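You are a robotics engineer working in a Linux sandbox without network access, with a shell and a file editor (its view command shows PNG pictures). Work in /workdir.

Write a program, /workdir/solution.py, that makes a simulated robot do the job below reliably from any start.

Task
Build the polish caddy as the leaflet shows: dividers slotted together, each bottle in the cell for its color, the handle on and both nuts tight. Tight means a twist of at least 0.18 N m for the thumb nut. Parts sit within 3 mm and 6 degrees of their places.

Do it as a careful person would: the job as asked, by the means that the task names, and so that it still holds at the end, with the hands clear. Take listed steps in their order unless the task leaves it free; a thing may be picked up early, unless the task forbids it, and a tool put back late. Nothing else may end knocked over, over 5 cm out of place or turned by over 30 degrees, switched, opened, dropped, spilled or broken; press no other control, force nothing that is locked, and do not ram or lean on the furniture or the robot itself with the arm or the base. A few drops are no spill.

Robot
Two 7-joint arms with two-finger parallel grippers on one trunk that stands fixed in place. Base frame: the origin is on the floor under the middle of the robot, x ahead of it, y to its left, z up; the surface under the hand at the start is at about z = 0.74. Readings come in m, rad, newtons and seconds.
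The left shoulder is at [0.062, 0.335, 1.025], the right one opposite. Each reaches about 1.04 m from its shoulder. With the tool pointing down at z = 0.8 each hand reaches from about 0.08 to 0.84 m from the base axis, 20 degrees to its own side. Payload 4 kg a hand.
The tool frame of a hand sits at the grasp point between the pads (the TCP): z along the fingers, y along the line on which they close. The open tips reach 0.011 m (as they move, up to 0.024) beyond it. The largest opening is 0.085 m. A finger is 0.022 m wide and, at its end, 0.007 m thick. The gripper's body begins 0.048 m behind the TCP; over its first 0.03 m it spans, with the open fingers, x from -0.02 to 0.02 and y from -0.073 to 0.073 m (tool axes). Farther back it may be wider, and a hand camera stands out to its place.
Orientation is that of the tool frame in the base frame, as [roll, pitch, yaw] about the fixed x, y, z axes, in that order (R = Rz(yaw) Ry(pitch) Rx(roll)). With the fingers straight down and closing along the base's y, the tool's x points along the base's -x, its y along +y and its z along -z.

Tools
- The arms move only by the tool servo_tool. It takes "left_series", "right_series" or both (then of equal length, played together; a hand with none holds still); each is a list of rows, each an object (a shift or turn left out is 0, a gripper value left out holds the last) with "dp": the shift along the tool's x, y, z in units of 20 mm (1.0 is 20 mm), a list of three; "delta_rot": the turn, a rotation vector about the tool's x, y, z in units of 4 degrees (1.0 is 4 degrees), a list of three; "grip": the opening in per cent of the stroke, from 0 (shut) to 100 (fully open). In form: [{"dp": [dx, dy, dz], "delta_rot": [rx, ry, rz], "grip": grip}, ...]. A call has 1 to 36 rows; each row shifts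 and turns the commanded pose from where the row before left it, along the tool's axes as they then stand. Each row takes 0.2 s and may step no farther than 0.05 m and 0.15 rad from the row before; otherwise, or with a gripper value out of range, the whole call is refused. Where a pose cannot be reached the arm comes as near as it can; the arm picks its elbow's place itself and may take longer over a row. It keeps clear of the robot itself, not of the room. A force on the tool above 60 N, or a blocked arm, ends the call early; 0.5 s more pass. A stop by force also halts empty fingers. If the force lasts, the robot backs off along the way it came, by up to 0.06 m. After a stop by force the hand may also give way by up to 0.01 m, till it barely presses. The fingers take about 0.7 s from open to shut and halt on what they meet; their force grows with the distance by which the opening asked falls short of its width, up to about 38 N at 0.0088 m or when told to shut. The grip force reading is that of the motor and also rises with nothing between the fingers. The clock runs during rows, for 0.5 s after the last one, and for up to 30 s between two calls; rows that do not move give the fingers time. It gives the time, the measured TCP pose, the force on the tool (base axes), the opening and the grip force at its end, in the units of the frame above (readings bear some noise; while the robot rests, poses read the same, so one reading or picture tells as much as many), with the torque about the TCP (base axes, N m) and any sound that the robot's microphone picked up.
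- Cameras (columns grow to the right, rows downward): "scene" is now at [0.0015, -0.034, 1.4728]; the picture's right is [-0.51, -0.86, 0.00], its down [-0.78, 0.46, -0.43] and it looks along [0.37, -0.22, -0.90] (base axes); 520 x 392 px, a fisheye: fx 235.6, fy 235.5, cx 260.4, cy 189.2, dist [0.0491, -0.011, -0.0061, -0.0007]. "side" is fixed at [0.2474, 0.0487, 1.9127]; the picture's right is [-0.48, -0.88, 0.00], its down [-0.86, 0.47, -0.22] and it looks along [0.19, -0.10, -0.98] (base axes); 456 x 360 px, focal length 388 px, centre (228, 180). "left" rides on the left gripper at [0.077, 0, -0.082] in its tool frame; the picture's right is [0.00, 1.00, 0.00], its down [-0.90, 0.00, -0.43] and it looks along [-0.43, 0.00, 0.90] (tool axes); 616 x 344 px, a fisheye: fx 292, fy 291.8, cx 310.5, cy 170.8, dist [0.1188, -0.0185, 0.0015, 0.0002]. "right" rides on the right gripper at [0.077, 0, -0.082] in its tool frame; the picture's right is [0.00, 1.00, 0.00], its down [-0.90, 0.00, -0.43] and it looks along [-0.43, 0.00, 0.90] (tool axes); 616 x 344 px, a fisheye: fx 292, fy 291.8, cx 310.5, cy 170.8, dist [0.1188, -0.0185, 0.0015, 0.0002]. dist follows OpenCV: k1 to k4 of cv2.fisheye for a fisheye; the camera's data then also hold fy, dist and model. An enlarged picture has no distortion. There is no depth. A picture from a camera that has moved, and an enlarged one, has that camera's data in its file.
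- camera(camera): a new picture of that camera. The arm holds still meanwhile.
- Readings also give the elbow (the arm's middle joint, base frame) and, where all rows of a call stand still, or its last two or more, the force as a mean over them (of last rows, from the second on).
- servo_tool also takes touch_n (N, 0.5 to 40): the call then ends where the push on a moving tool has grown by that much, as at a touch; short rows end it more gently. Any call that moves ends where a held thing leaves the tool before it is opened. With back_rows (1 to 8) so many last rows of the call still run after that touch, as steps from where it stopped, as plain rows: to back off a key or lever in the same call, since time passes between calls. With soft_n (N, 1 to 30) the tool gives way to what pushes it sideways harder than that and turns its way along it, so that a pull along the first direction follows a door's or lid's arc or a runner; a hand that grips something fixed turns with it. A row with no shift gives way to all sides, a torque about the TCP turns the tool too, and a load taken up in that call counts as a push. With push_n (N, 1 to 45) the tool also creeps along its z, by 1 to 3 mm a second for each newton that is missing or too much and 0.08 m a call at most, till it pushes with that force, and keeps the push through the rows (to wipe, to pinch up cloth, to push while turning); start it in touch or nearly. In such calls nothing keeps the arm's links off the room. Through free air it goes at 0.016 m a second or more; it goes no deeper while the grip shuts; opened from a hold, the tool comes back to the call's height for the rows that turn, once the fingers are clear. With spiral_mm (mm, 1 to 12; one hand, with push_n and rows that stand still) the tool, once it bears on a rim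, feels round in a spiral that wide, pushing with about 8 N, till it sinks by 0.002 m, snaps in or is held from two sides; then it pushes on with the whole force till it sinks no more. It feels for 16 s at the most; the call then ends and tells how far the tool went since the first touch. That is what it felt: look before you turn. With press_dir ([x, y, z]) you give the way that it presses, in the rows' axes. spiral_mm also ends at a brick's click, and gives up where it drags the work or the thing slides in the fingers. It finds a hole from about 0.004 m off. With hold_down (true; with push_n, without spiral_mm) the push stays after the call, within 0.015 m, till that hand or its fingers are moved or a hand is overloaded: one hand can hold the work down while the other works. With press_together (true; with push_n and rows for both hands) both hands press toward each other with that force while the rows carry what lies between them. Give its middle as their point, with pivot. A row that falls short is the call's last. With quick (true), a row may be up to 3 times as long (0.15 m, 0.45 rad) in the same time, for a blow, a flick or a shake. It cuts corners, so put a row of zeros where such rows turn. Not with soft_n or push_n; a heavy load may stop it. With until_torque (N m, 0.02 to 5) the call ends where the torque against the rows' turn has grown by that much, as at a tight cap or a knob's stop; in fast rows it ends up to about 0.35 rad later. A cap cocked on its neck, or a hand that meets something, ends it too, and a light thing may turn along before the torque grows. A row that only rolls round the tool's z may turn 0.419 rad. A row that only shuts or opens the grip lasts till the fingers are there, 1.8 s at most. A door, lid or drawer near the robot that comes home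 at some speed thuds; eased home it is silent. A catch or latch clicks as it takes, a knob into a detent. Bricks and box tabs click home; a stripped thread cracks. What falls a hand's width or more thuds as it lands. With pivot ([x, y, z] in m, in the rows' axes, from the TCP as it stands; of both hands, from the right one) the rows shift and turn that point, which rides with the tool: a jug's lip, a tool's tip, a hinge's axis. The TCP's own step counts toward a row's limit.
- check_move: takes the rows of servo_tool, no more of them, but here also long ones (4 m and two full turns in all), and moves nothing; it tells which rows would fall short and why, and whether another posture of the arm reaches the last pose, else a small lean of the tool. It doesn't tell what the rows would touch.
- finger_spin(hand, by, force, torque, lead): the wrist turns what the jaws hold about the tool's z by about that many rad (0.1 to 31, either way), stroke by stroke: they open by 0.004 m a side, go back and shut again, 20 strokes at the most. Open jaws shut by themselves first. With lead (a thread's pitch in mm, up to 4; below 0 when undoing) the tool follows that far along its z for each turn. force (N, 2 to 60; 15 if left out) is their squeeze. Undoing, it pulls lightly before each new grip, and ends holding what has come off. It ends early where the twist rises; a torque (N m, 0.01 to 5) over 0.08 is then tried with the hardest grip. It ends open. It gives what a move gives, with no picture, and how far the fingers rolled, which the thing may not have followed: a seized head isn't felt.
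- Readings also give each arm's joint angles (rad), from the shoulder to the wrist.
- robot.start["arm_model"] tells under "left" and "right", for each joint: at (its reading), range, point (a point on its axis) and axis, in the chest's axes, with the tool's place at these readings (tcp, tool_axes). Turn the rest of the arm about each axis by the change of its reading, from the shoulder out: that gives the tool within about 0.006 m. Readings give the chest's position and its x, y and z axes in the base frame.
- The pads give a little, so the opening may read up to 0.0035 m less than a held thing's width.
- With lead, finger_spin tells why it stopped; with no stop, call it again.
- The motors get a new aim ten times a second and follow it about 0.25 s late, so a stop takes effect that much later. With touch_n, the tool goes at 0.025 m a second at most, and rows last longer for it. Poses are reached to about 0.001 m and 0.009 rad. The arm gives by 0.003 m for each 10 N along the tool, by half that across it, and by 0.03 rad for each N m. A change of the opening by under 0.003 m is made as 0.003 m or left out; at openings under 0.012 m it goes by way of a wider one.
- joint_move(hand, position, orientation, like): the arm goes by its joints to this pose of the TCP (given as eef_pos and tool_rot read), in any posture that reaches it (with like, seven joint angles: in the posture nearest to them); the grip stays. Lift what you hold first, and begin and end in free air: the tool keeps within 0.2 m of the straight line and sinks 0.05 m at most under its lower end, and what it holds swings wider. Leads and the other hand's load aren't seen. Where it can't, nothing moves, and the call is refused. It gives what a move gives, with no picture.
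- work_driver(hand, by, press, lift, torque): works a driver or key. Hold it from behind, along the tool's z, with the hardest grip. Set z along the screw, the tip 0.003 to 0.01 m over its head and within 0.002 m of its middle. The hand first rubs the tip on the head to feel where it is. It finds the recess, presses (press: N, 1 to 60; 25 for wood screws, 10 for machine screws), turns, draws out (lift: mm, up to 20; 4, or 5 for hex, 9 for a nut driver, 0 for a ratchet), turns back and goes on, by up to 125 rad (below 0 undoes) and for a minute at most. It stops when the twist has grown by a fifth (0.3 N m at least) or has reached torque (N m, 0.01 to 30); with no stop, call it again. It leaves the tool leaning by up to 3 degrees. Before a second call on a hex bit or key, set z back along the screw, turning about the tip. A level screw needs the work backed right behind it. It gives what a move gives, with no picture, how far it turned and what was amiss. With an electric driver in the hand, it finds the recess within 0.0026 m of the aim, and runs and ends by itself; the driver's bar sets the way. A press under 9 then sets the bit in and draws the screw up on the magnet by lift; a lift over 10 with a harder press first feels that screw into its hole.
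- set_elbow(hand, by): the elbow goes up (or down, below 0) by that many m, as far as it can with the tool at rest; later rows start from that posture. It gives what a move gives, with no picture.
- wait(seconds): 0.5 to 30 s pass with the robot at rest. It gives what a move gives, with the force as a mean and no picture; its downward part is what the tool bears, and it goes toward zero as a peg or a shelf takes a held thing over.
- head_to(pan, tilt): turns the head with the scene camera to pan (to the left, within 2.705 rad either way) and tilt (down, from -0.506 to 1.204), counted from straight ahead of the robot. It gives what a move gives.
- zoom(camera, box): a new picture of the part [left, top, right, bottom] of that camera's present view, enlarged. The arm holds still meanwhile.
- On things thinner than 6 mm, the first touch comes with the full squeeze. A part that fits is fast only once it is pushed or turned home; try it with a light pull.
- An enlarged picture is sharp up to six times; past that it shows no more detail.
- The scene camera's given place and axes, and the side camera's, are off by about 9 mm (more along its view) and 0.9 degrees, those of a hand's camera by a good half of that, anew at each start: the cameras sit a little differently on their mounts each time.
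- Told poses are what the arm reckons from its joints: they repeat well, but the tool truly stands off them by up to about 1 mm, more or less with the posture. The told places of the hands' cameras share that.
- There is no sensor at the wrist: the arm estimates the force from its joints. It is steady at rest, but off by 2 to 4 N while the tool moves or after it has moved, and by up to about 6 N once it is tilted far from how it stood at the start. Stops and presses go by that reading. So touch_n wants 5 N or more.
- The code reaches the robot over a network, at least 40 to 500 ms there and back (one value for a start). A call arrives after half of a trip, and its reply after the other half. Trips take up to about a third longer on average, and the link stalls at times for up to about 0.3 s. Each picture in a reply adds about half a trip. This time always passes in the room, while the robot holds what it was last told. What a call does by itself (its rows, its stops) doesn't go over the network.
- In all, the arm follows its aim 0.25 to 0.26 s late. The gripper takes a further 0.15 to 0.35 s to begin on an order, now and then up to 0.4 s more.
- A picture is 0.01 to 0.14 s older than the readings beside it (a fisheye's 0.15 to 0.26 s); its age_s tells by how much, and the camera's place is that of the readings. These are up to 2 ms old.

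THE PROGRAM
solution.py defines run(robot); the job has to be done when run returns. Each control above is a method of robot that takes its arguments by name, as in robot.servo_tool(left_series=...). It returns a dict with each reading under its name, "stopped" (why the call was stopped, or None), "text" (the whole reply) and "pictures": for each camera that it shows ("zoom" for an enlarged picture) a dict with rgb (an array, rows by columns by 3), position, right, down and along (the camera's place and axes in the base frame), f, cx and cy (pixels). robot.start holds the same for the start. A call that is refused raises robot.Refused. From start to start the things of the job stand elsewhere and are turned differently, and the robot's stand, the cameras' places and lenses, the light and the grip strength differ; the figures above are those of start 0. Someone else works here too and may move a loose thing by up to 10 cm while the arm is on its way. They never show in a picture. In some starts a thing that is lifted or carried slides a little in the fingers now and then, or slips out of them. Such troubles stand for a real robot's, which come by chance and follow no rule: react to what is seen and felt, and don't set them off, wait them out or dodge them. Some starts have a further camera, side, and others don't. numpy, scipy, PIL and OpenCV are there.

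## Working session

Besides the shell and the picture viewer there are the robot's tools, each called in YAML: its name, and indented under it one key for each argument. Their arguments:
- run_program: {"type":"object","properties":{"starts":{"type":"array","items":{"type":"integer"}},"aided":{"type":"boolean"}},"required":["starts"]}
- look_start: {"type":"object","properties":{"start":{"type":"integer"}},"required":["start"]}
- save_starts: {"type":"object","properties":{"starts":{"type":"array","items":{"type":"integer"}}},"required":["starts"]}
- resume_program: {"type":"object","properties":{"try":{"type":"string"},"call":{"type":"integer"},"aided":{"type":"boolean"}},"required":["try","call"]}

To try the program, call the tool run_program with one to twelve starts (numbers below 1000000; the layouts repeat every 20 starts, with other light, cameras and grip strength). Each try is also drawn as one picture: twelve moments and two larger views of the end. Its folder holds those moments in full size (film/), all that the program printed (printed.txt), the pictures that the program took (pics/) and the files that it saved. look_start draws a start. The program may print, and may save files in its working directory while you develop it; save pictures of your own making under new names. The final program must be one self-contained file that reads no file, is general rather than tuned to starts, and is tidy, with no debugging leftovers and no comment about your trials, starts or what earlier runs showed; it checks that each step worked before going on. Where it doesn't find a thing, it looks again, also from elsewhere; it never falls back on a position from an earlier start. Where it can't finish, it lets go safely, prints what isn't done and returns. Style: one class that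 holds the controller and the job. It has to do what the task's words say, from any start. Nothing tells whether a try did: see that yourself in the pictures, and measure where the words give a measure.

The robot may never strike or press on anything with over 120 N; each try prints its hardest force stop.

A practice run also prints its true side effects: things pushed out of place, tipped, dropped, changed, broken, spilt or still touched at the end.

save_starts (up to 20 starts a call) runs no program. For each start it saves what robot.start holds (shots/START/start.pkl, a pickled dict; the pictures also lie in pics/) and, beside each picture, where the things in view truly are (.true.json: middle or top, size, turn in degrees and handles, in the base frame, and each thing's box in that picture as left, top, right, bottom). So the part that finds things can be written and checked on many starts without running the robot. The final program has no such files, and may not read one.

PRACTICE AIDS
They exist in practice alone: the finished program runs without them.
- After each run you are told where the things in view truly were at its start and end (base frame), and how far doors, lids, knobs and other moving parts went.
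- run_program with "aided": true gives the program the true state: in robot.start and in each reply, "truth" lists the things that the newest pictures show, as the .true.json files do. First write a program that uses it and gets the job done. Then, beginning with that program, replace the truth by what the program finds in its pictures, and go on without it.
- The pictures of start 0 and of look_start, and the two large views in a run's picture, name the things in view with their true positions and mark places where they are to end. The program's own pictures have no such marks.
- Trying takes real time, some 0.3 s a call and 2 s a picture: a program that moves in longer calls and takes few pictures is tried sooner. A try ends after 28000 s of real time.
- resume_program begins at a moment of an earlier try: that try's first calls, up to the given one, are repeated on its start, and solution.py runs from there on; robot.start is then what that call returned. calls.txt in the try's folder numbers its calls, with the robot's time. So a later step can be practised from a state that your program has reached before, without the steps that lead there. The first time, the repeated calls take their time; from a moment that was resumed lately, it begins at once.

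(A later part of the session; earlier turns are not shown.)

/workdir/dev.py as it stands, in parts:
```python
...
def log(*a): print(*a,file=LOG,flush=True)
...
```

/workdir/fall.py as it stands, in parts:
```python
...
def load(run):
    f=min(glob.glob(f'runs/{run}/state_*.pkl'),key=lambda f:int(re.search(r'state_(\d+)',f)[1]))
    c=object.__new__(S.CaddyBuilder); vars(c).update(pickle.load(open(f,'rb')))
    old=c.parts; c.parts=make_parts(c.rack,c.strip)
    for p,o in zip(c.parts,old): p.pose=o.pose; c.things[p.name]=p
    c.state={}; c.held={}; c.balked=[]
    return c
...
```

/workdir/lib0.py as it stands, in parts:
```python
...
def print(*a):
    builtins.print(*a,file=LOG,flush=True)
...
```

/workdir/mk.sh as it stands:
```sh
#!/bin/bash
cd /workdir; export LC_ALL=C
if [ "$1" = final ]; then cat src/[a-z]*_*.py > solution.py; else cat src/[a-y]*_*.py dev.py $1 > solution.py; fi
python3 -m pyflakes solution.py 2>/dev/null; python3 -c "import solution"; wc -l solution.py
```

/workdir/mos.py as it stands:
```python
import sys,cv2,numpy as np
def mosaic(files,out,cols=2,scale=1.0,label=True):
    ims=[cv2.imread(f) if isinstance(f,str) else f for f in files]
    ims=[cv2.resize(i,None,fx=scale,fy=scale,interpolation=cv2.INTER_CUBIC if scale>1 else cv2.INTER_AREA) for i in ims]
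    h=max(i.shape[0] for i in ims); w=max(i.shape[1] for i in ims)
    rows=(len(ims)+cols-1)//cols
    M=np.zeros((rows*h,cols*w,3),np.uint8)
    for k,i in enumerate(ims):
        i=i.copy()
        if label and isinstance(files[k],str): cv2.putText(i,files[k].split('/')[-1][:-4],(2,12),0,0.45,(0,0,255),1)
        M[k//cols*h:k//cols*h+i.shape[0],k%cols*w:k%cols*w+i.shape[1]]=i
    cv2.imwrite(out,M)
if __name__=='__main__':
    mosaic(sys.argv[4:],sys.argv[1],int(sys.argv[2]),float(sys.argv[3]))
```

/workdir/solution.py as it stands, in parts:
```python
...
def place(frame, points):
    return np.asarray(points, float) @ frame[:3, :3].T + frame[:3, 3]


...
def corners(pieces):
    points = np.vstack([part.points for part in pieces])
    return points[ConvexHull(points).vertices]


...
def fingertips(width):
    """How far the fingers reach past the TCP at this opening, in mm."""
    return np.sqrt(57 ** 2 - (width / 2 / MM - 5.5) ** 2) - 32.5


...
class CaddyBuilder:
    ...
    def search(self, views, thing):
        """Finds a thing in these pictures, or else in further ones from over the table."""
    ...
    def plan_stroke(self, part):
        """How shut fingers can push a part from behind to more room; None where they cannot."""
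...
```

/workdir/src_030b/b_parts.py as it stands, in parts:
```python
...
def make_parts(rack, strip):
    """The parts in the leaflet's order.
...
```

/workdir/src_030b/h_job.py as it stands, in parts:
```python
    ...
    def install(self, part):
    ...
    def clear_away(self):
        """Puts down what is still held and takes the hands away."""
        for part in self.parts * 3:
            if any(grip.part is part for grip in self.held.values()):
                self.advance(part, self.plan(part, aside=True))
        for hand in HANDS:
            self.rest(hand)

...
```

```bash
cd /workdir; cat fall.py; cat src/e_find.py
```

```text
# rough rigid-body sampler of where dropped parts come to rest (offline planning tests only)
import sys,glob,pickle,re,time
from solution import *
import solution as S
def load(run):
    f=min(glob.glob(f'runs/{run}/state_*.pkl'),key=lambda f:int(re.search(r'state_(\d+)',f)[1]))
    c=object.__new__(S.CaddyBuilder); vars(c).update(pickle.load(open(f,'rb')))
    old=c.parts; c.parts=make_parts(c.rack,c.strip)
    for p,o in zip(c.parts,old): p.pose=o.pose; c.things[p.name]=p
    c.state={}; c.held={}; c.balked=[]
    return c
def stage(c,k):
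    for p in c.parts[:k]: c.attach(p,c.base,p.goal); p.done=True
    return c.parts[k]
H=0.002
class Scene:
    def __init__(s,things,lo,hi):
        s.lo=lo; s.shape=np.ceil((hi-lo)/H).astype(int); planes=[np.array([[0,0,1,-TABLE]])]; n=1
        ax=[lo[i]+H*(np.arange(s.shape[i])+.5) for i in range(3)]
        best=np.broadcast_to(np.float32(ax[2]-TABLE),s.shape).copy(); s.idx=np.zeros(s.shape,np.int16)
        for t in things:
            for p in t.pieces:
                if p.stuff=='groove': continue
                P=p.planes@np.linalg.inv(t.pose); pts=place(t.pose,p.points)
                sl=tuple(slice(*np.searchsorted(a,(e.min()-.005,e.max()+.005))) for a,e in zip(ax,pts.T))
                if any(x.stop<=x.start for x in sl): continue
                d=np.full(best[sl].shape,-9,np.float32); k=np.zeros(d.shape,np.int16)
                for j,q in enumerate(P):
                    if q[2]<-0.9 and t.name!='handle': continue
                    e=np.float32(q[0]*ax[0][sl[0],None,None]+q[1]*ax[1][sl[1],None]+q[2]*ax[2][sl[2]]+q[3]); m=e>d; d[m]=e[m]; k[m]=j
                m=d<best[sl]; best[sl][m]=d[m]; s.idx[sl][m]=k[m]+n; planes.append(P); n+=len(P)
        s.P=np.vstack(planes); s.near=best<0.006
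def simulate(sc,part,frames,v,w,T=0.9,mu=0.5,stroke=None):
    if part.kind=='divider':
        half=np.abs(corners(part.pieces)[:,0]).max()-.0015; r=.0015
        pts=np.array([(x,0,z) for x in np.linspace(-half,half,int(half/.0016)) for z in np.linspace(.0015,.0365,12)])
    else: pts=cloud(part.pieces,.004); r=0.0
    com=pts.mean(0); pts=pts-com; I=np.eye(3)*(pts**2).sum(1).mean()-pts.T@pts/len(pts); Ii=np.linalg.inv(I)
    x=np.array([place(f,com) for f in frames]); R=np.array([f[:3,:3] for f in frames]); dt=4e-4; B=len(x); k=(0.35/dt)**2
    for it in range(int(T/dt)):
        arm=pts@R.transpose(0,2,1); p=arm+x[:,None]
        cell=((p-sc.lo)/H).astype(np.int32); np.clip(cell,0,sc.shape-1,out=cell); fl=(cell[...,0]*sc.shape[1]+cell[...,1])*sc.shape[2]+cell[...,2]
        b,j=np.nonzero(sc.near.ravel()[fl]); P=sc.P[sc.idx.ravel()[fl[b,j]]]; d=r-(P[:,:3]*p[b,j]).sum(1)-P[:,3]; m=d>0
        b,j,n,d=b[m],j[m],P[m,:3],np.minimum(d[m],.002); fv=np.zeros((len(b),3)); n0=len(b)
        if stroke is not None and it*dt<T-.3:
            if it==0: gone=0; total=np.linalg.norm((stroke.path[-1]-stroke.path[0])[:3,3]); fing=gripper_pieces(0)[4:]; jam=False; stroke.jam=None
            speed=.08*(gone<total and not jam and it*dt>.1); gone+=speed*dt; tool=pose(gone*stroke.way)@stroke.path[0]; loc=place(np.linalg.inv(tool),p[0])
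            for hx,hy,z0,z1 in((.0115,.0075,.018,.0242),(.0115,.014,-.014,.0182)):
                e=np.c_[np.abs(loc[:,0])-hx,np.abs(loc[:,1])-hy,loc[:,2]-z1,z0-loc[:,2]]; jj=np.flatnonzero(e.max(1)<r+1e-4)
                if len(jj):
                    q=e[jj,:3].argmax(1); nn=np.zeros((len(jj),3)); nn[np.arange(len(jj)),q]=np.where(q==2,1,np.sign(loc[jj,np.minimum(q,1)])); dd=r+1e-4-e[jj,:3].max(1)
                    if dd.max()>.0022 and not jam: jam=True; stroke.jam=gone/total
                    b=np.r_[b,jj*0]; j=np.r_[j,jj]; n=np.vstack([n,nn@tool[:3,:3].T]); d=np.r_[d,np.minimum(dd,.002)]; fv=np.vstack([fv,np.tile(speed*stroke.way,(len(jj),1))])
        a=arm[b,j]; cnt=np.r_[np.bincount(b[:n0],minlength=B)[b[:n0]],np.full(len(b)-n0,len(b)-n0)]
        u=v[b]+np.cross(w[b],a)-fv; un=(u*n).sum(1); ut=u-un[:,None]*n
        fn=np.maximum(k*.12*d-0.17/dt*un,0)/cnt; sp=np.linalg.norm(ut,axis=1)+1e-9
        f=fn[:,None]*n-ut*(np.minimum(mu*fn,0.25/dt*sp/cnt)/sp)[:,None]
        F=np.stack([np.bincount(b,f[:,i],B) for i in range(3)],1); tq=np.cross(a,f); M=np.stack([np.bincount(b,tq[:,i],B) for i in range(3)],1)
        v=v+dt*(F+(0,0,-9.81)); w=(w+dt*np.einsum('bij,jk,blk,bl->bi',R,Ii,R,M))*(1-dt)
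        x=x+dt*v; R=Rotation.from_rotvec(w*dt).as_matrix()@R
    return [pose(xx,RR)@pose(-com) for xx,RR in zip(x,R)],np.linalg.norm(v,axis=1)+0.03*np.linalg.norm(w,axis=1)
def drops(run,k,n,seed=0):
    c=load(run); part=stage(c,k); rng=np.random.default_rng(seed); a,b=part.pose,c.base.pose@part.goal; sky=c.skyline(part); fr=[]; vs=[]
    turn=wrap(bearing(b[:3,0])-bearing(a[:3,0]),np.pi); pts=cloud(part.pieces,.004)
    at=lambda t:pose((*(a+(b-a)*t)[:2,3],TABLE),(0,0,bearing(a[:3,0])+turn*t))
    level=max(-c.headroom(sky,place(at(t),pts)) for t in np.linspace(0,1,12))+.008
    for _ in range(n):
        t=rng.choice([0,rng.uniform(),1],p=(.35,.55,.1)); h=rng.uniform(.03,level) if t==0 else level if t<1 else rng.uniform(.06,level)
        fr.append(lifted(at(t),h)@about(pts.mean(0),rng.normal(0,(3*DEG,8*DEG,2*DEG)))); way=(b-a)[:3,3]*(1,1,0)
        vs.append(way/np.linalg.norm(way)*(0<t<1)*rng.uniform(.1,.2)+rng.normal(0,.02,3))
    xy=np.array([f[:3,3] for f in (a,b)]); lo=np.r_[xy.min(0)[:2]-.26,TABLE-.006]; hi=np.r_[xy.max(0)[:2]+.26,TABLE+.17]
    out,sp=simulate(Scene(c.others(part),lo,hi),part,fr,np.array(vs),rng.normal(0,1.5,(n,3)))
    return [(run,k,f) for f,s in zip(out,sp) if s<.03]
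if __name__=='__main__':
    res=[]; name=sys.argv[1]; ks=eval(sys.argv[2])
    for i,run in enumerate(sys.argv[3:]):
        for k in (ks[0],ks[1+i%(len(ks)-1)]) if len(ks)>1 else ks:
            t=time.time(); r=drops(run,k,12,i); res+=r; print(run,k,len(r),f'{time.time()-t:.0f}s',[int(np.degrees(np.arccos(min(abs(f[2,1]),1)))) for _,_,f in r],flush=True)
    pickle.dump(res,open(f'/tmp/falls_{name}.pkl','wb'))

    # ---- Finding things on the table ----

    @staticmethod
    def raster(view):
        """The column and row of each pixel."""
        return np.dstack(np.indices(view.rgb.shape[:2], np.int16)[::-1])

    def underlay(self, view):
        """For each pixel, the point of the table's plane that lies behind it."""
        rays = (self.raster(view) - view.centre) / view.f @ view.pose[:3, :2].T + view.pose[:3, 2]
        rays *= (TABLE - view.pose[2, 3]) / np.minimum(rays[..., 2:], -1e-3)
        return np.float32(rays + view.pose[:3, 3])

    def balance(self, view):
        """Notes where a picture could show the table, and its tints as under even, white light."""
        spots = self.underlay(view)[..., :2]
        view.ground = ((spots > (GRID_X[0] - 0.04, GRID_Y[0])) & (spots < (GRID_X[-1], GRID_Y[-1]))).all(2)
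        middle = np.float32(np.clip((spots - (0.55, -0.1)) / (0.35, 0.65), -1, 1))
        uv = self.raster(view)[5::10, 5::10].reshape(-1, 2)
        bare = self.nearest(view, uv, self.solids(view, list(self.things.values()) + view.arms))[0] < 0
        bare &= (np.abs(middle[uv[:, 1], uv[:, 0]]) < 1).all(1)
        u, v = uv[bare if bare.sum() > 40 else slice(None)].T
        rgb = np.float32(cv2.GaussianBlur(view.rgb, (0, 0), 0.8)) + 1
        rgb *= 140 / np.median(rgb[v, u], axis=0)
        terms = np.dstack([np.ones_like(rgb[..., 0]), middle, middle ** 2, middle.prod(2)])
        light, slope = np.log(rgb[v, u] / 140), np.zeros(6)
        for _ in range(6):
            weighted = terms[v, u].T / (1 + (((light.T - terms[v, u] @ slope) / 0.1) ** 2).mean(0)) ** 2
            slope = np.linalg.solve(weighted @ terms[v, u] + 3 * np.eye(6), weighted @ light.mean(1))
        view.tints = self.tint(rgb / np.exp(np.clip(terms @ np.float32(slope), -0.3, 0.3))[..., None])

    def likeness(self, view, stuff):
        """For each pixel, how much it looks like this material and unlike the table."""
        if view.tints is None:
            self.balance(view)
        rivals = ["table"] + ["walnut"] * (stuff in ("red", "orange", "brass"))
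        own, *rivals = ((view.tints - self.tint(COLOURS[name])) ** 2 for name in [stuff] + rivals)
        nearer = np.min([(rival - own) @ np.float32([0.12, 0.08, 0.03]) ** -2 for rival in rivals], axis=0)
        alike = np.exp(-0.5 * own @ np.float32([0.35, 0.16, 0.16]) ** -2) * (0.5 + 0.5 * np.tanh(nearer / 4))
        return cv2.morphologyEx(alike, cv2.MORPH_CLOSE, np.ones((31, 31))) if stuff == "paper" else alike

    def evidence(self, view, stuff, others):
        """The likeness to a material where the table could be seen in the picture, and a mask of those pixels."""
        covered = np.zeros(view.rgb.shape[:2], np.uint8)
        for solid in self.solids(view, others + view.arms):
            if solid.depth.min() > 0.01:
                cv2.fillConvexPoly(covered, cv2.convexHull(np.int32(solid.uv)), 1)
        likeness = self.likeness(view, stuff)
        clear = np.float32(np.pad((view.ground * (1 - widen(covered, 1)))[1:-1, 1:-1], 1))
        return np.dstack([likeness * clear, clear])

    def peaks(self, views, evidence, clouds, hull, postures, free):
        """Poses on the table at which the points of each material meet its colour in the pictures."""
        pad, layers, found = 64, {}, []

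        def layer(stuff, level):
            """The mean likeness in all views over the grid at one height."""
            if (stuff, level) not in layers:
                grid = np.stack(np.broadcast_arrays(GRID_X[:, None], GRID_Y, TABLE + level * CELL), 2)
                total = sum(self.sample(image, self.pixels(view, grid)[0])
                            for view, image in zip(views, evidence[stuff]))
                layers[stuff, level] = np.pad(total[..., 0] / np.maximum(total[..., 1], 1), pad, "edge")
            return layers[stuff, level]

        def agreement(stuff, marks):
            marks = marks[::len(marks) // 64 + 1] + (pad, pad, 0)
            return sum(layer(stuff, level)[i:i + len(GRID_X), j:j + len(GRID_Y)] for i, j, level in marks) / len(marks)

        for posture in postures:
            marks = {stuff: np.round(place(posture, points) / CELL).astype(int) for stuff, points in clouds.items()}
            hidden = np.zeros((2 * pad, 2 * pad), np.uint8)  # the table under and behind the thing
            shadow = place(posture, hull) @ [[0, 1], [1, 0], [0, 0.7]]
            cv2.fillConvexPoly(hidden, cv2.convexHull(np.int32(shadow / CELL + pad)), 1)
            around = np.pad(np.argwhere(widen(hidden, 5) > widen(hidden, 2)) - pad, ((0, 0), (0, 1)))
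            scores = [agreement(stuff, points) - 1.5 * agreement(stuff, around) for stuff, points in marks.items()]
            score = free * np.maximum(scores, 0).prod(0) ** (1 / len(scores))
            tops = np.argwhere((score >= cv2.dilate(score, np.ones((7, 7)))) & (score > 0.06))
            found += [(score[i, j], pose((GRID_X[i], GRID_Y[j], TABLE)) @ posture) for i, j in tops]
        return [frame for _, frame in sorted(found, key=lambda entry: -entry[0])[:80]]

    def contrast(self, views, evidence, clouds, hull, frame):
        """How much more the pictures show the thing's colours inside its outline than round it."""
        inside, outside = np.zeros((2, 2, len(clouds)))
        star = np.array([(np.cos(angle), np.sin(angle)) for angle in np.arange(8) * np.pi / 4])
        for k, view in enumerate(views):
            uv, depth = self.pixels(view, place(frame, hull))
            if depth.min() > 0.03:
                grown = uv[:, None] + star * 7 * MM * view.f / depth.mean()
                ring = cv2.convexHull(np.float32(grown).reshape(-1, 2))[:, 0]
                marks = np.cumsum(np.linalg.norm(ring - np.roll(ring, 1, 0), axis=1))
                ring = np.dstack([np.interp(np.linspace(0, marks[-1], 64), marks, u, period=marks[-1]) for u in ring.T])
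                for j, (stuff, points) in enumerate(clouds.items()):
                    within = self.pixels(view, place(frame, points[None]))[0]
                    inside[:, j] += self.sample(evidence[stuff][k], within).mean((0, 1))
                    outside[:, j] += self.sample(evidence[stuff][k], ring).mean((0, 1))
        return np.mean(inside[0] / np.maximum(inside[1], 0.8) - 2 * outside[0] / np.maximum(outside[1], 0.1))

    def assembly(self, thing):
        """A thing as one body with the parts that sit on it."""
        riders = [moved(part.pieces, part.offset) for part in self.parts if part.on is thing]
        return Record(pieces=sum(riders, thing.pieces), pose=thing.pose, play=play((20, 20, 0), (0, 0, 8)))

    def others(self, *things):
        """All known things but these and the parts that sit on them."""
        return [other for other in self.things.values()
                if not any(other is thing or other.on is thing for thing in things)]

    def note(self, thing, frame):
        """Notes where a thing stands, and with it the parts that sit on it."""
        thing.pose, self.things[thing.name] = frame, thing
        for part in self.parts:
            if part.on is thing:
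                self.note(part, frame @ part.offset)

    def attach(self, part, carrier, offset):
        part.on, part.offset = carrier, offset
        self.note(part, carrier.pose @ offset)

    def forget(self, part):
        """Notes that a part is not known to be where it was."""
        part.on = None
        self.things.pop(part.name, None)

    def settle(self, views, thing, frame, reach):
        """The thing's assembly, fitted to the pictures from this pose on; it slides and turns on the table only."""
        level = flat(frame)
        trial = self.assembly(thing)
        trial.pieces, trial.pose = moved(trial.pieces, np.linalg.inv(level) @ frame), level
        self.fit([copy(view) for view in views], [trial], self.others(thing), np.geomspace(reach, 1.5 * MM, 5))
        trial.pose = trial.pose @ np.linalg.inv(level) @ frame
        return trial

    def locate(self, views, thing):
        """Searches for a thing, standing or fallen, whichever is likelier first; tells whether it is found."""
        ways = [self.scan] * bool(thing.postures) + [self.rummage] * (thing.former is not None)
        return any(way(views, thing) for way in (ways if thing.name in self.things else ways[::-1]))

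    def scan(self, views, thing):
        """Notes a thing where it fits the pictures best, standing on the table; tells whether it does anywhere."""
        others, pieces = self.others(thing), self.assembly(thing).pieces
        clouds, hull = samples(pieces, 200, 0.08), corners(pieces)
        evidence = {stuff: [self.evidence(view, stuff, others) for view in views] for stuff in clouds}
        contrast = partial(self.contrast, views, evidence, clouds, hull)
        frames = self.peaks(views, evidence, clouds, hull, thing.postures, relief(others, GRID_X, GRID_Y) < MM)
        tried, merit, best = [], 0.1, None
        for frame in sorted(frames, key=contrast, reverse=True)[:8]:
            frame = climb(contrast, frame, np.abs(hull).max())
            if merit < 0.3 and all(np.abs(place(frame - other, hull)).max() > 0.008 for other in tried):
                tried.append(frame)
                trial = self.settle(views, thing, frame, 14 * MM)
                colour = max(contrast(trial.pose), 0.2 * (trial.seen > 600))  # a long outline speaks for itself
                if (value := colour * trial.match * min(trial.seen / 40, 1)) > merit and trial.match > 0.45:
                    merit, best = value, trial
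        if best:
            self.note(thing, best.pose)
        return best is not None

    def confirm(self, views, thing, reach, least):
        """Tells whether a thing still stands about where it was, and notes its place anew."""
        trial = self.settle(views, thing, thing.pose, reach)
        if there := trial.seen > 20 and trial.match > least:
            self.note(thing, trial.pose)
        return there
```

```bash
cd /workdir; export OMP_NUM_THREADS=1; (time timeout 280 python3 cover.py d /tmp/cov_d2.pkl 2>&1 | tail -30); (time timeout 280 python3 cover.py e /tmp/cov_e2.pkl 2>&1 | tail -30)
```

```text
('base', 'direct', 0) 17
('base', 'stop', 0) 6
('table', 'direct', 0) 27
('table', 'stop', 0) 20
70 mean time 5.949003911018371
('base', 'NONE', 0) 1
('base', 'NONE', 2) 1
('base', 'direct', 0) 2
('base', 'stop', 0) 5
("handle's stand", 'direct', 0) 1
('table', 'direct', 0) 39
('table', 'direct', 2) 1
('table', 'stop', 0) 18
('table', 'stop', 1) 1
69 mean time 6.837347072103749
real	3m29.408s
user	6m52.876s
sys	0m1.024s

real	4m4.369s
user	7m47.987s
sys	0m0.597s
```

```bash
cd /workdir; ls *.py; grep -l "state_" *.py; ls runs/030_start105 | grep state; ls runs/030_start107 | grep state; cat lg.sh; sed -n 55,70p runs/030_start105/calls.txt | cut -c1-160; cat ev.py
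```

```text
cover.py
dd.py
dev.py
e1.py
e10.py
e2.py
e3.py
e4.py
e5.py
e6.py
e7.py
e8.py
e9.py
ev.py
fall.py
gb.py
gb1.py
gb2.py
geo.py
lib0.py
mem.py
mos.py
off.py
old025.py
pv.py
rp.py
rp1.py
shape.py
show.py
show2.py
solution.py
sub.py
t1.py
t10.py
t11.py
t2.py
t3.py
t4.py
t5.py
t6.py
t7.py
t8.py
t9.py
u1.py
u10.py
u11.py
u12.py
u13.py
u14.py
u15.py
u16.py
u17.py
u18.py
u19.py
u2.py
u20.py
u21.py
u22.py
u23.py
u24.py
u25.py
u26.py
u27.py
u28.py
u29.py
u3.py
u30.py
u31.py
u32.py
u4.py
u5.py
u6.py
u7.py
u8.py
u9.py
unused.py
x1.py
x5.py
x6.py
x_nut.py
x_tq.py
x_tq2.py
dd.py
dev.py
fall.py
rp.py
solution.py
u32.py
state_107.pkl
state_121.pkl
state_135.pkl
state_149.pkl
state_163.pkl
state_177.pkl
state_191.pkl
state_205.pkl
state_219.pkl
state_45.pkl
state_79.pkl
state_93.pkl
state_293.pkl
state_307.pkl
state_321.pkl
state_335.pkl
state_349.pkl
state_363.pkl
state_377.pkl
state_391.pkl
state_405.pkl
state_419.pkl
state_433.pkl
state_45.pkl
#!/bin/bash
# lg.sh RUN : condensed log
grep -v "  lower\|locate.*True" runs/$1/log.txt | sed -E 's/stopped in row ([0-9]+) \([a-z]+ hand\): the force on the tool changed.*/touch r\1/; s/ +/ /g; s/\[ /[/g' | cut -c1-${2:-190}
55 117.9 s servo_tool
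56 119.1 s wait
57 119.4 s zoom
58 122.3 s servo_tool
59 123.8 s servo_tool
60 125.8 s servo_tool
61 127.8 s servo_tool
62 129.1 s servo_tool
63 132.1 s servo_tool
64 134.0 s servo_tool
65 135.3 s wait
66 135.5 s zoom
67 135.9 s zoom
68 136.2 s zoom
69 136.6 s zoom
70 136.9 s zoom
import sys,re,glob
# ev.py RUN [starts] : anomalies only
run=sys.argv[1]; fs=[f'runs/{run}_start{i}/log.txt' for i in sys.argv[2:]] or sorted(glob.glob(f'runs/{run}_start*/log.txt'),key=lambda f:int(re.search(r'start(\d+)',f)[1]))
for f in fs:
    out=[]; part=''; last=None; surveyed=False
    def add(s):
        global last
        if part!=last: out.append(f'|{part}:'); last=part
        out.append(s)
    for l in open(f):
        l=l.strip()
        if l.startswith('SURVEY'): surveyed=True
        if m:=re.match(r'PLAN #(\d+) t\d+ (.*) at .*?\) (\w)',l):
            p=m[2].replace(' bottle','').replace('short divider ','s').replace(' divider','').replace(' ','')
            if p==part: add('again'+m[3].upper()+m[1])
            part=p
            if 'stop' in l: add('relay')
        elif m:=re.match(r'\[(\d+)\].*confirm (.*) False ([\d.]+)',l): add(f'c!{m[2].split()[0]}[{m[1]}]{m[3]}')
        elif m:=re.match(r'\[(\d+)\].*gauge FAIL base ([\d.]+).*body ([\d.]+)',l): add(f'g![{m[1]}]{m[2]}/{m[3]}')
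        elif m:=re.match(r'#\d+ insert False height (.*)',l): add(f'ins!{float(m[1]):.0f}')
        elif 'LOST' in l: add('LOST'+l.split()[0]+l[l.index('('):].replace(' ',''))
        elif 'pick False' in l: add('pick!')
        elif 'sits False' in l: add('sits!')
        elif 'screw False' in l: add('screw!')
        elif m:=re.match(r'locate (.*) (True|False)',l):
            if surveyed or m[2]=='False': add(f'loc{"+" if m[2]=="True" else "!"}{m[1].split()[0]}')
        elif l.startswith('calibrate False'): add('cal!')
        elif l.startswith('TRAVEL') and 'False' in l: add('travel!')
        elif 'left the tool' in l: add('DROP'+l.split()[0])
        elif 'thud' in l or 'crack' in l: add('SOUND'+l.split()[0])
        elif l.startswith('#') and 'stopped' in l and 'changed' not in l: add('STOP'+l.split()[0])
        elif 'Traceback' in l: add('CRASH')
        elif l.startswith('END'): out.append('END '+' '.join(x[:5] for x in l.split()[1:4]))
    s=' '.join(out); s=re.sub(r'( \S+)\1+',lambda m:m[1]+'*%d'%(len(m[0])//len(m[1])),s)
    print(re.search(r'start(\d+)',f)[1],s[:900])
```

```bash
cd /workdir; cat > x7.py <<'EOF'

RESUME={}
exec(open('/workdir/resume_cfg.py').read())
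def run(robot):
    t=robot.start['time_s']; f,names=RESUME[min(RESUME,key=lambda k:abs(k-t))]
    c=object.__new__(Dev); vars(c).update(pickle.load(open('/workdir/runs/'+f,'rb')))
    old=c.parts; c.parts=make_parts(c.rack,c.strip); c.robot,c.state,c.before,c.settled,c.surveyed=robot,robot.start,[],False,True
    for p,o in zip(c.parts,old):
        for k in 'pose on offset former done slack threaded'.split(): setattr(p,k,getattr(o,k))
        if p.name in c.things: c.things[p.name]=p
    c.balked=[]; t0=time.time(); c.held={}
    try:
        for part in [p for p in c.parts if not p.done][:names]: c.install(part); log('DONE',part.name)
        c.clear_away()
    except Exception: log(traceback.format_exc()); print(traceback.format_exc()[-400:])
    log('END',c.state['time_s'],c.calls,time.time()-t0)
EOF
sed -n 77,81p runs/030_start105/calls.txt; sed -n 291,295p runs/030_start107/calls.txt; head -3 runs/030_start105/calls.txt; ./lg.sh 030_start105 | sed -n '/LOST/,+12p' | head -20
```

```text
77 181.9 s zoom
78 182.2 s zoom
79 182.6 s zoom
80 198.7 s zoom
81 199.0 s zoom
291 401.9 s zoom
292 402.0 s zoom
293 402.1 s zoom
294 417.3 s zoom
295 417.4 s zoom
1 8.0 s servo_tool
2 9.8 s servo_tool
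3 17.8 s servo_tool
 #62 LOST long divider (505.5,297.9,161.7,63.4)
 #62 t129 left z204.9 hd63 w0.0 F[2.1, 0.5, 0.5] T[-0.05, 0.55, 0.0] stopped in row 4 (left hand): the held thing left the tool; the commanded pose is now the measured one 
 TRAVEL left False [-364.94 -104.93 -83.9 0.41 -0.36 -154.22] [13. 27. 20. 92. -10. 63. -54.]
 [4] #73 inspect (572.9,309.3,5.8,-102.8) -> (538.8,316.6,11.4,79.2) tilt 104 match 0.93 merit 1.45
 [5] #76 inspect (556.2,257.8,14.4,72.5) -> (538.7,316.5,11.4,79.2) tilt 104 match 0.94 merit 1.46
 [6] #79 inspect (511.2,350.8,8.0,-92.7) -> (538.8,316.6,11.6,79.2) tilt 104 match 0.93 merit 1.48
 rummage long divider True (538.8,316.6,11.6,79.2) tilt 104 on None 91s
PLAN #79 t135 long divider at (538.8,316.6,11.6,79.2) NONE
 #79 DOUBT
 [8] #87 inspect (536.9,315.5,9.8,81.7) -> (538.7,316.6,11.4,79.2) tilt 104 match 0.93 merit 1.43
 [9] #90 inspect (526.2,265.4,2.9,80.3) -> (538.7,316.4,11.4,79.2) tilt 104 match 0.95 merit 1.45
 [10] #93 inspect (511.2,350.8,8.0,-92.7) -> (538.7,316.5,11.7,-100.8) tilt 104 match 0.93 merit 1.47
 rummage long divider True (538.7,316.5,11.7,-100.8) tilt 104 on None 103s
```

```bash
cd /workdir; cat > resume_cfg.py <<'EOF'
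RESUME={182.6:('030_start105/state_79.pkl',2),402.1:('030_start107/state_293.pkl',2)}
EOF
./mk.sh x7.py
```

```text
1755 solution.py
```

resume_program:
  try: "030_start105"
  call: 79

```text
start 105: the program ran to its end; ended at 370 s after 133 calls; force stops 0; side effects: none; picture: runs/031_start105/film.png
truly, at the start (base frame, m): caddy base middle [0.414, 0.01, 0.759], turned -91.0 degrees; long divider middle [0.51, 0.35, 0.767], turned -93.0 degrees; short divider middle [0.463, 0.41, 0.767], turned -93.0 degrees; short divider middle [0.458, 0.294, 0.767], turned -93.0 degrees; short divider middle [0.413, 0.413, 0.767], turned -93.0 degrees; short divider middle [0.408, 0.297, 0.767], turned -93.0 degrees; gel polish bottle middle [0.455, -0.384, 0.778], turned -53.0 degrees; gel polish bottle middle [0.338, -0.353, 0.778], turned -1.0 degrees; gel polish bottle middle [0.433, -0.228, 0.778], turned 178.0 degrees; gel polish bottle middle [0.267, -0.166, 0.778], turned -89.0 degrees; gel polish bottle middle [0.266, -0.426, 0.778], turned -61.0 degrees; gel polish bottle middle [0.409, -0.454, 0.778], turned -114.0 degrees; gel polish bottle middle [0.302, -0.49, 0.778], turned 125.0 degrees; gel polish bottle middle [0.356, -0.249, 0.778], turned -94.0 degrees; gel polish bottle middle [0.316, -0.095, 0.778], turned 107.0 degrees; gel polish bottle middle [0.578, -0.239, 0.778], turned -174.0 degrees
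truly, at the end (base frame, m): caddy base middle [0.414, 0.01, 0.759], turned -91.0 degrees; long divider middle [0.414, 0.01, 0.773], turned -91.0 degrees; short divider middle [0.463, 0.41, 0.767], turned -93.0 degrees; short divider middle [0.415, 0.07, 0.773], turned -1.0 degrees; short divider middle [0.413, 0.413, 0.767], turned -93.0 degrees; short divider middle [0.408, 0.297, 0.767], turned -93.0 degrees; gel polish bottle middle [0.455, -0.384, 0.778], turned -53.0 degrees; gel polish bottle middle [0.338, -0.353, 0.778], turned -1.0 degrees; gel polish bottle middle [0.433, -0.228, 0.778], turned 178.0 degrees; gel polish bottle middle [0.267, -0.166, 0.778], turned -89.0 degrees; gel polish bottle middle [0.266, -0.426, 0.778], turned -61.0 degrees; gel polish bottle middle [0.409, -0.454, 0.778], turned -114.0 degrees; gel polish bottle middle [0.302, -0.49, 0.778], turned 125.0 degrees; gel polish bottle middle [0.356, -0.249, 0.778], turned -94.0 degrees; gel polish bottle middle [0.316, -0.095, 0.778], turned 107.0 degrees; gel polish bottle middle [0.578, -0.239, 0.778], turned -174.0 degrees
```

```bash
cd /workdir; ./lg.sh 031_start105 170 | head -60
```

```text
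PLAN #85 t184 long divider at (539.6,317.5,11.6,79.2) left gimpro13/9 w38 lean 0 effort 50.1 handover (480.5,18.1,266.0,0.1) tilt 52 3s
 [2] #90 confirm long divider True 0.86/313 moved [-1.54 -0.31 -0.01]
 [3] #93 confirm long divider True 0.87/303 moved [0.24 0.06 0. ]
 #96 pick True 0.0372
 [4] #104 sees True 0.87/550 [0.64 -2.28 0.63 -0.21 -0.29 -0.31]
 [5] #109 sees True 0.86/574 [0.15 -0.16 0.03 0.03 -0.05 -0.08]
 #116 pick True 0.0028
 rest right [-24. 34. -52. 88. -29. 53. -4.] [-57. 20. -16. 76. -19. 98. -61.]
PLAN #123 t250 long divider at (413.4,-454.0,359.4,-101.6) right g4/9 w3 lean 29 effort 1.4 
 [7] #129 gauge ok base 0.88/973 [-0.49 0.29 -0.07 -0.08] body 0.90/281 [-1.37 0.44 0.85 0.07 0.07 0.02] rel [-0.94 -0.3 63.07 0.21 -0.1 0.02]
 [8] #136 gauge ok base 0.87/1033 [-0.13 0.2 -0.12 0.04] body 0.91/277 [0.16 0.08 0.08 -0.07 -0.03 -0.15] rel [-0.02 -1.06 33.35 -0.39 -0.09 0.19]
 [9] #146 gauge ok base 0.88/1021 [-0.02 -0.22 -0.13 -0.06] body 0.89/228 [-0. 0.06 0.5 0.06 0.03 -0.05] rel [0.05 -0.82 18.96 0.15 0.06 0.35]
 #147 t282 right z57.6 hd89 w2.8 F[0.2, -1.3, 0.9] T[0.22, 0.17, 0.05] touch r5
 #148 t283 right z57.6 hd89 w2.8 F[0.3, -1.2, 0.5] T[0.18, 0.16, 0.04] touch r1
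 #148 insert True height -0.9
 [10] #154 gauge ok base 0.88/1157 [0.2 -0.16 -0.07 0.03] body 0.59/356 [-0.02 -0.05 -0.33 -0.73 -0.27 -0.15] rel [-0.21 0.11 -0.26 -0.72 -0.24 -0.18]
 sits True
DONE long divider
 rest right [21. 48. -47. 86. 38. 62. 13.] [-57. 20. -15. 77. -20. 98. -60.]
PLAN #163 t300 short divider 1 at (458.2,295.7,8.0,-92.7) left g4/18 w3 lean 0 effort 4.8 
 [12] #167 confirm rack True 0.89/295 moved [2.07 1.1 0.22]
 [13] #170 confirm rack True 0.88/250 moved [-0.35 -0.33 -0. ]
 #173 pick True 0.0028
 [14] #180 gauge ok base 0.86/1182 [-0.12 0.21 -0.07 0.02] body 0.72/207 [-0.32 -0.15 -1.33 -0.11 0.24 0.19] rel [-0.41 -0.01 65.87 -0.11 -0.13 0.08]
 [15] #187 gauge ok base 0.84/972 [0.04 0.25 0.01 -0.02] body 0.71/232 [0.03 0.11 -0.81 0.07 -0.07 0.01] rel [0.01 -0.35 33.63 0.02 0.42 -0.44]
 [16] #201 gauge ok base 0.84/907 [-0.06 -0.16 0.01 0.04] body 0.66/233 [-0.13 -0.06 0.1 0.06 -0.25 0. ] rel [0.08 -0.08 19.89 0.02 0.2 0.04]
 #202 t353 left z55.8 hd-1 w2.8 F[1.9, 0.9, 1.2] T[0.01, 0.55, 0.07] touch r5
 #203 t354 left z55.8 hd-1 w2.8 F[2.3, 1.3, 0.7] T[-0.07, 0.51, 0.15] touch r2
 #203 insert True height 0.8
 [17] #209 gauge ok base 0.87/1163 [0.04 -0.2 -0.04 -0.01] body 0.62/219 [-0.09 -0.36 0.47 -0.37 0.01 0.03] rel [0.1 -0.33 0.53 -0.36 0.03 0.04]
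 sits True
DONE short divider 1
END 369.5 212 222.78765845298767
```

resume_program:
  try: "030_start107"
  call: 293

```text
start 107: the program ran to its end; ended at 1107 s after 296 calls; force stops 0; side effects: none; picture: runs/032_start107/film.png
truly, at the start (base frame, m): caddy base middle [0.471, 0.055, 0.759], turned 83.0 degrees; long divider middle [0.501, 0.371, 0.767], turned -92.0 degrees; short divider middle [0.453, 0.431, 0.767], turned -92.0 degrees; short divider middle [0.449, 0.315, 0.767], turned -92.0 degrees; short divider middle [0.403, 0.432, 0.767], turned -92.0 degrees; short divider middle [0.399, 0.316, 0.767], turned -92.0 degrees; gel polish bottle middle [0.414, -0.307, 0.778], turned 134.0 degrees; gel polish bottle middle [0.48, -0.335, 0.778], turned 166.0 degrees; gel polish bottle middle [0.488, -0.227, 0.778], turned -107.0 degrees; gel polish bottle middle [0.313, -0.411, 0.778], turned -64.0 degrees; gel polish bottle middle [0.387, -0.388, 0.778], turned -164.0 degrees; gel polish bottle middle [0.346, -0.188, 0.778], turned 95.0 degrees; gel polish bottle middle [0.561, -0.474, 0.778], turned -146.0 degrees; gel polish bottle middle [0.634, -0.208, 0.778], turned 21.0 degrees; gel polish bottle middle [0.406, -0.473, 0.778], turned 148.0 degrees; gel polish bottle middle [0.352, -0.247, 0.778], turned 81.0 degrees
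truly, at the end (base frame, m): caddy base middle [0.471, 0.055, 0.759], turned 83.0 degrees; long divider middle [0.471, 0.056, 0.773], turned 83.0 degrees; short divider middle [0.468, 0.036, 0.773], turned 173.0 degrees; short divider middle [0.463, -0.004, 0.773], turned -7.0 degrees; short divider middle [0.479, 0.115, 0.773], turned 172.0 degrees; short divider middle [0.473, 0.076, 0.773], turned -7.0 degrees; gel polish bottle middle [0.414, -0.307, 0.778], turned 134.0 degrees; gel polish bottle middle [0.48, -0.335, 0.778], turned 166.0 degrees; gel polish bottle middle [0.488, -0.227, 0.778], turned -107.0 degrees; gel polish bottle middle [0.313, -0.411, 0.778], turned -64.0 degrees; gel polish bottle middle [0.387, -0.388, 0.778], turned -164.0 degrees; gel polish bottle middle [0.44, -0.021, 0.792], turned 80.0 degrees; gel polish bottle middle [0.561, -0.474, 0.778], turned -146.0 degrees; gel polish bottle middle [0.634, -0.208, 0.778], turned 21.0 degrees; gel polish bottle middle [0.406, -0.473, 0.778], turned 148.0 degrees; gel polish bottle middle [0.352, -0.247, 0.778], turned 81.0 degrees
```

```bash
cd /workdir; ./lg.sh 032_start107 170 | grep -v "gauge ok\|touch r" | head -90
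```

```text
PLAN #299 t403 short divider 4 at (488.2,168.5,14.8,174.4) NONE
 #299 SHOVE
 #306 shoved
 #306 DOUBT
 [2] #318 inspect (499.1,165.2,18.5,178.8) -> (497.8,163.1,15.9,174.3) tilt 90 match 0.90 merit 1.42
 [3] #321 inspect (464.0,188.1,65.7,-36.1) -> (497.8,163.1,16.0,174.3) tilt 90 match 0.90 merit 1.41
 [4] #324 inspect (488.2,168.5,14.8,174.4) -> (497.9,163.1,16.0,174.3) tilt 90 match 0.89 merit 1.41
 rummage short divider 4 True (497.8,163.1,15.9,174.3) tilt 90 on base 77s
PLAN #324 t435 short divider 4 at (497.8,163.1,15.9,174.3) NONE
 #324 SHOVE
 #331 shoved
 #331 DOUBT
 [6] #343 inspect (503.3,202.4,16.6,-2.7) -> (499.8,163.0,15.9,-5.6) tilt 90 match 0.91 merit 1.43
 [7] #346 inspect (467.4,188.7,64.9,-39.7) -> (499.7,163.1,15.9,-5.6) tilt 90 match 0.90 merit 1.43
 [8] #349 inspect (488.2,168.5,14.8,174.4) -> (499.6,163.1,15.9,-5.6) tilt 90 match 0.92 merit 1.44
 rummage short divider 4 True (499.6,163.1,15.9,-5.6) tilt 90 on base 71s
PLAN #349 t517 short divider 4 at (499.6,163.1,15.9,-5.6) NONE
 #349 SHOVE
 #356 shoved
 #356 DOUBT
 [10] #368 inspect (510.6,200.6,16.3,-1.7) -> (508.1,162.2,16.1,-5.1) tilt 90 match 0.92 merit 1.48
 [11] #371 inspect (481.1,150.2,69.3,156.0) -> (508.3,162.2,16.0,-5.1) tilt 90 match 0.91 merit 1.48
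 [12] #374 inspect (488.2,168.5,14.8,174.4) -> (508.1,162.4,16.3,-5.3) tilt 90 match 0.92 merit 1.48
 rummage short divider 4 True (508.3,162.2,16.0,-5.1) tilt 90 on base 75s
PLAN #374 t595 short divider 4 at (508.3,162.2,16.0,-5.1) NONE
 #374 SHOVE
 #381 shoved
 #381 DOUBT
 [14] #393 inspect (511.3,200.7,15.9,-2.6) -> (508.1,162.2,16.1,-5.1) tilt 90 match 0.91 merit 1.47
 [15] #396 inspect (471.1,188.4,67.2,-23.5) -> (508.2,162.2,16.2,-5.2) tilt 90 match 0.93 merit 1.49
 [16] #399 inspect (488.2,168.5,14.8,174.4) -> (508.2,162.4,16.2,-5.3) tilt 90 match 0.92 merit 1.48
 rummage short divider 4 True (508.2,162.2,16.2,-5.2) tilt 90 on base 75s
PLAN #399 t671 short divider 4 at (508.2,162.2,16.2,-5.2) NONE
 #399 SHOVE
 #406 shoved
 #406 DOUBT
 [18] #418 inspect (512.3,201.1,16.2,-3.1) -> (509.3,161.7,16.2,-5.2) tilt 90 match 0.92 merit 1.48
 [19] #421 inspect (479.5,150.0,71.2,154.6) -> (509.3,161.8,16.2,-5.1) tilt 90 match 0.92 merit 1.49
 [20] #424 inspect (488.2,168.5,14.8,174.4) -> (509.5,161.8,16.2,-5.2) tilt 90 match 0.91 merit 1.48
 rummage short divider 4 True (509.3,161.8,16.2,-5.1) tilt 90 on base 74s
PLAN #424 t747 short divider 4 at (509.3,161.8,16.2,-5.1) NONE
 #424 SHOVE
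 #431 shoved
 #431 DOUBT
 [22] #443 inspect (514.6,164.4,18.6,177.8) -> (511.6,162.2,16.1,-4.5) tilt 90 match 0.92 merit 1.49
 [23] #446 inspect (476.5,187.1,68.0,-43.4) -> (511.6,162.1,15.9,-4.5) tilt 90 match 0.93 merit 1.51
 [24] #449 inspect (488.2,168.5,14.8,174.4) -> (511.6,162.2,16.0,-4.5) tilt 90 match 0.92 merit 1.49
 rummage short divider 4 True (511.6,162.1,15.9,-4.5) tilt 90 on base 74s
PLAN #449 t827 short divider 4 at (511.6,162.1,15.9,-4.5) NONE
 #449 SHOVE
 #456 shoved
 #456 DOUBT
 [26] #468 inspect (527.8,161.7,18.3,178.2) -> (526.2,161.1,15.9,175.4) tilt 90 match 0.92 merit 1.50
 [27] #471 inspect (511.2,186.9,60.6,149.5) -> (526.1,161.1,15.9,175.4) tilt 90 match 0.94 merit 1.51
 [28] #474 inspect (488.2,168.5,14.8,174.4) -> (526.2,161.2,15.8,175.4) tilt 90 match 0.93 merit 1.50
 rummage short divider 4 True (526.1,161.1,15.9,175.4) tilt 90 on base 71s
PLAN #474 t907 short divider 4 at (526.1,161.1,15.9,175.4) right gimpro7/18 w38 lean 20 effort 71.9 handover (426.9,-4.9,268.1,150.2) tilt 51 1s
 [30] #480 confirm base True 0.74/414 moved [-0.85 1.35 -0.08]
 [31] #483 confirm base True 0.68/469 moved [0.04 -1.01 0.16]
 #486 pick True 0.0381
 [32] #494 sees True 0.92/429 [-1.13 -0.48 -0.62 -0.37 0.22 0.06]
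 [33] #499 sees True 0.91/432 [-0.04 0.07 0.04 -0.25 0.02 -0.09]
 rest right [-53. 14. -84. 110. -14. 34. 114.] [-56. 21. -14. 75. -20. 99. -60.]
 #506 pick True 0.0029
PLAN #513 t1021 short divider 4 at (406.0,478.7,341.5,100.2) left g6/18 w3 lean 32 effort 16.8 
 #538 insert True height -0.2
 sits True
DONE short divider 4
PLAN #553 t1059 pink bottle at (345.9,-187.5,-0.0,3.7) right g3/9 w17 lean 0 effort 2.7 
 [40] #557 confirm pink bottle True 0.93/188 moved [0.36 -0.57 1.06]
 [41] #560 confirm pink bottle True 0.92/191 moved [0.05 0.26 2.2 ]
 #563 pick True 0.0165
 #581 insert True height 0.4
 sits True
DONE pink bottle
 rest right [16. 40. -38. 89. 26. 62. -23.] [-56. 21. -14. 76. -20. 99. -60.]
END 1107.2 589 926.8572087287903
```

```bash
cd /workdir; export OMP_NUM_THREADS=1; ls runs/032_start107 | head -60 | tr '\n' ' '; cat > dd2.py <<'EOF'
from solution import *
import pickle,sys,glob,re
np.set_printoptions(precision=1,suppress=True,linewidth=200)
for f in sorted(glob.glob('runs/032_start107/state_*.pkl'),key=lambda f:int(re.search(r'state_(\d+)',f)[1])):
    c=object.__new__(CaddyBuilder); vars(c).update(pickle.load(open(f,'rb'))); c.state={}
    part=c.parts[4]
    if c.held: continue
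    st=c.plan_stroke(part); B=np.linalg.inv(c.base.pose)
    pts=place(B@part.pose,corners(part.pieces))*1e3
    print(f[-7:],'part x',pts[:,0].min().round(1),pts[:,0].max().round(1),'y',pts[:,1].min().round(1),pts[:,1].max().round(1),'z',pts[:,2].min().round(1),pts[:,2].max().round(1),'| stroke',st and ((B@st.path[0])[:3,3]*1e3,(B@st.path[-1])[:3,3]*1e3,'tip',(B@st.path[0])[2,3]*1e3-fingertips(0),st.hand))
EOF
python3 dd2.py; python3 mos.py /tmp/m.jpg 1 1 runs/032_start107/002_*.jpg runs/032_start107/014_*.jpg
```

```text
001_over.jpg 002_inspect_short_divider_4.jpg 003_inspect_short_divider_4.jpg 004_inspect_short_divider_4.jpg 005_over.jpg 006_inspect_short_divider_4.jpg 007_inspect_short_divider_4.jpg 008_inspect_short_divider_4.jpg 009_over.jpg 010_inspect_short_divider_4.jpg 011_inspect_short_divider_4.jpg 012_inspect_short_divider_4.jpg 013_over.jpg 014_inspect_short_divider_4.jpg 015_inspect_short_divider_4.jpg 016_inspect_short_divider_4.jpg 017_over.jpg 018_inspect_short_divider_4.jpg 019_inspect_short_divider_4.jpg 020_inspect_short_divider_4.jpg 021_over.jpg 022_inspect_short_divider_4.jpg 023_inspect_short_divider_4.jpg 024_inspect_short_divider_4.jpg 025_over.jpg 026_inspect_short_divider_4.jpg 027_inspect_short_divider_4.jpg 028_inspect_short_divider_4.jpg 029_over.jpg 030.pkl 030_confirm_base.jpg 031.pkl 031_confirm_base.jpg 032_sees_short_divider_4.jpg 033_sees_short_divider_4.jpg 034_over.jpg 035.pkl 035_gauge_short_divider_4.jpg 036.pkl 036_gauge_short_divider_4.jpg 037.pkl 037_gauge_short_divider_4.jpg 038.pkl 038_gauge_short_divider_4.jpg 039_over.jpg 040.pkl 040_confirm_pink_bottle.jpg 041.pkl 041_confirm_pink_bottle.jpg 042.pkl 042_gauge_pink_bottle.jpg 043.pkl 043_gauge_pink_bottle.jpg 044.pkl 044_gauge_pink_bottle.jpg calls.txt film film.png log.txt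 pics 299.pkl part x 111.3 148.9 y -45.3 41.7 z 13.3 34.1 | stroke (array([128.1,  59.2,  38.7]), array([129.9,   4.2,  38.7]), 'tip', np.float64(14.50000000013003), 'left')
324.pkl part x 107.8 148.1 y -55.6 31.4 z 14.3 17.5 | stroke (array([126.1,  49. ,  38.7]), array([127.8,  -6. ,  38.7]), 'tip', np.float64(14.50000000005764), 'left')
349.pkl part x 108.2 148.7 y -57.3 29.7 z 14.2 17.5 | stroke (array([126.9,  47.2,  38.7]), array([127.9,   7.2,  38.7]), 'tip', np.float64(14.500000000229946), 'left')
374.pkl part x 107.9 149.2 y -66.0 21.4 z 14.4 17.6 | stroke (array([143. ,  40.5,  38.7]), array([135.1,   6.4,  38.7]), 'tip', np.float64(14.500000000186425), 'left')
399.pkl part x 107.9 149.0 y -65.9 21.4 z 14.5 17.9 | stroke (array([143.1,  40.5,  38.7]), array([135.2,   6.4,  38.7]), 'tip', np.float64(14.500000000167553), 'left')
424.pkl part x 107.6 148.9 y -67.0 20.4 z 14.5 17.8 | stroke (array([126.1,  37.7,  38.7]), array([127.2,   7.7,  38.7]), 'tip', np.float64(14.500000000121922), 'left')
449.pkl part x 107.7 149.8 y -69.3 18.5 z 14.2 17.5 | stroke (array([126. ,  35.5,  38.7]), array([127.4,   5.6,  38.7]), 'tip', np.float64(14.500000000157783), 'left')
474.pkl part x 108.7 150.7 y -83.8 3.9 z 14.1 17.5 | stroke (array([126.6,  21. ,  38.7]), array([127.6,   1. ,  38.7]), 'tip', np.float64(14.500000000241272), 'left')
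```

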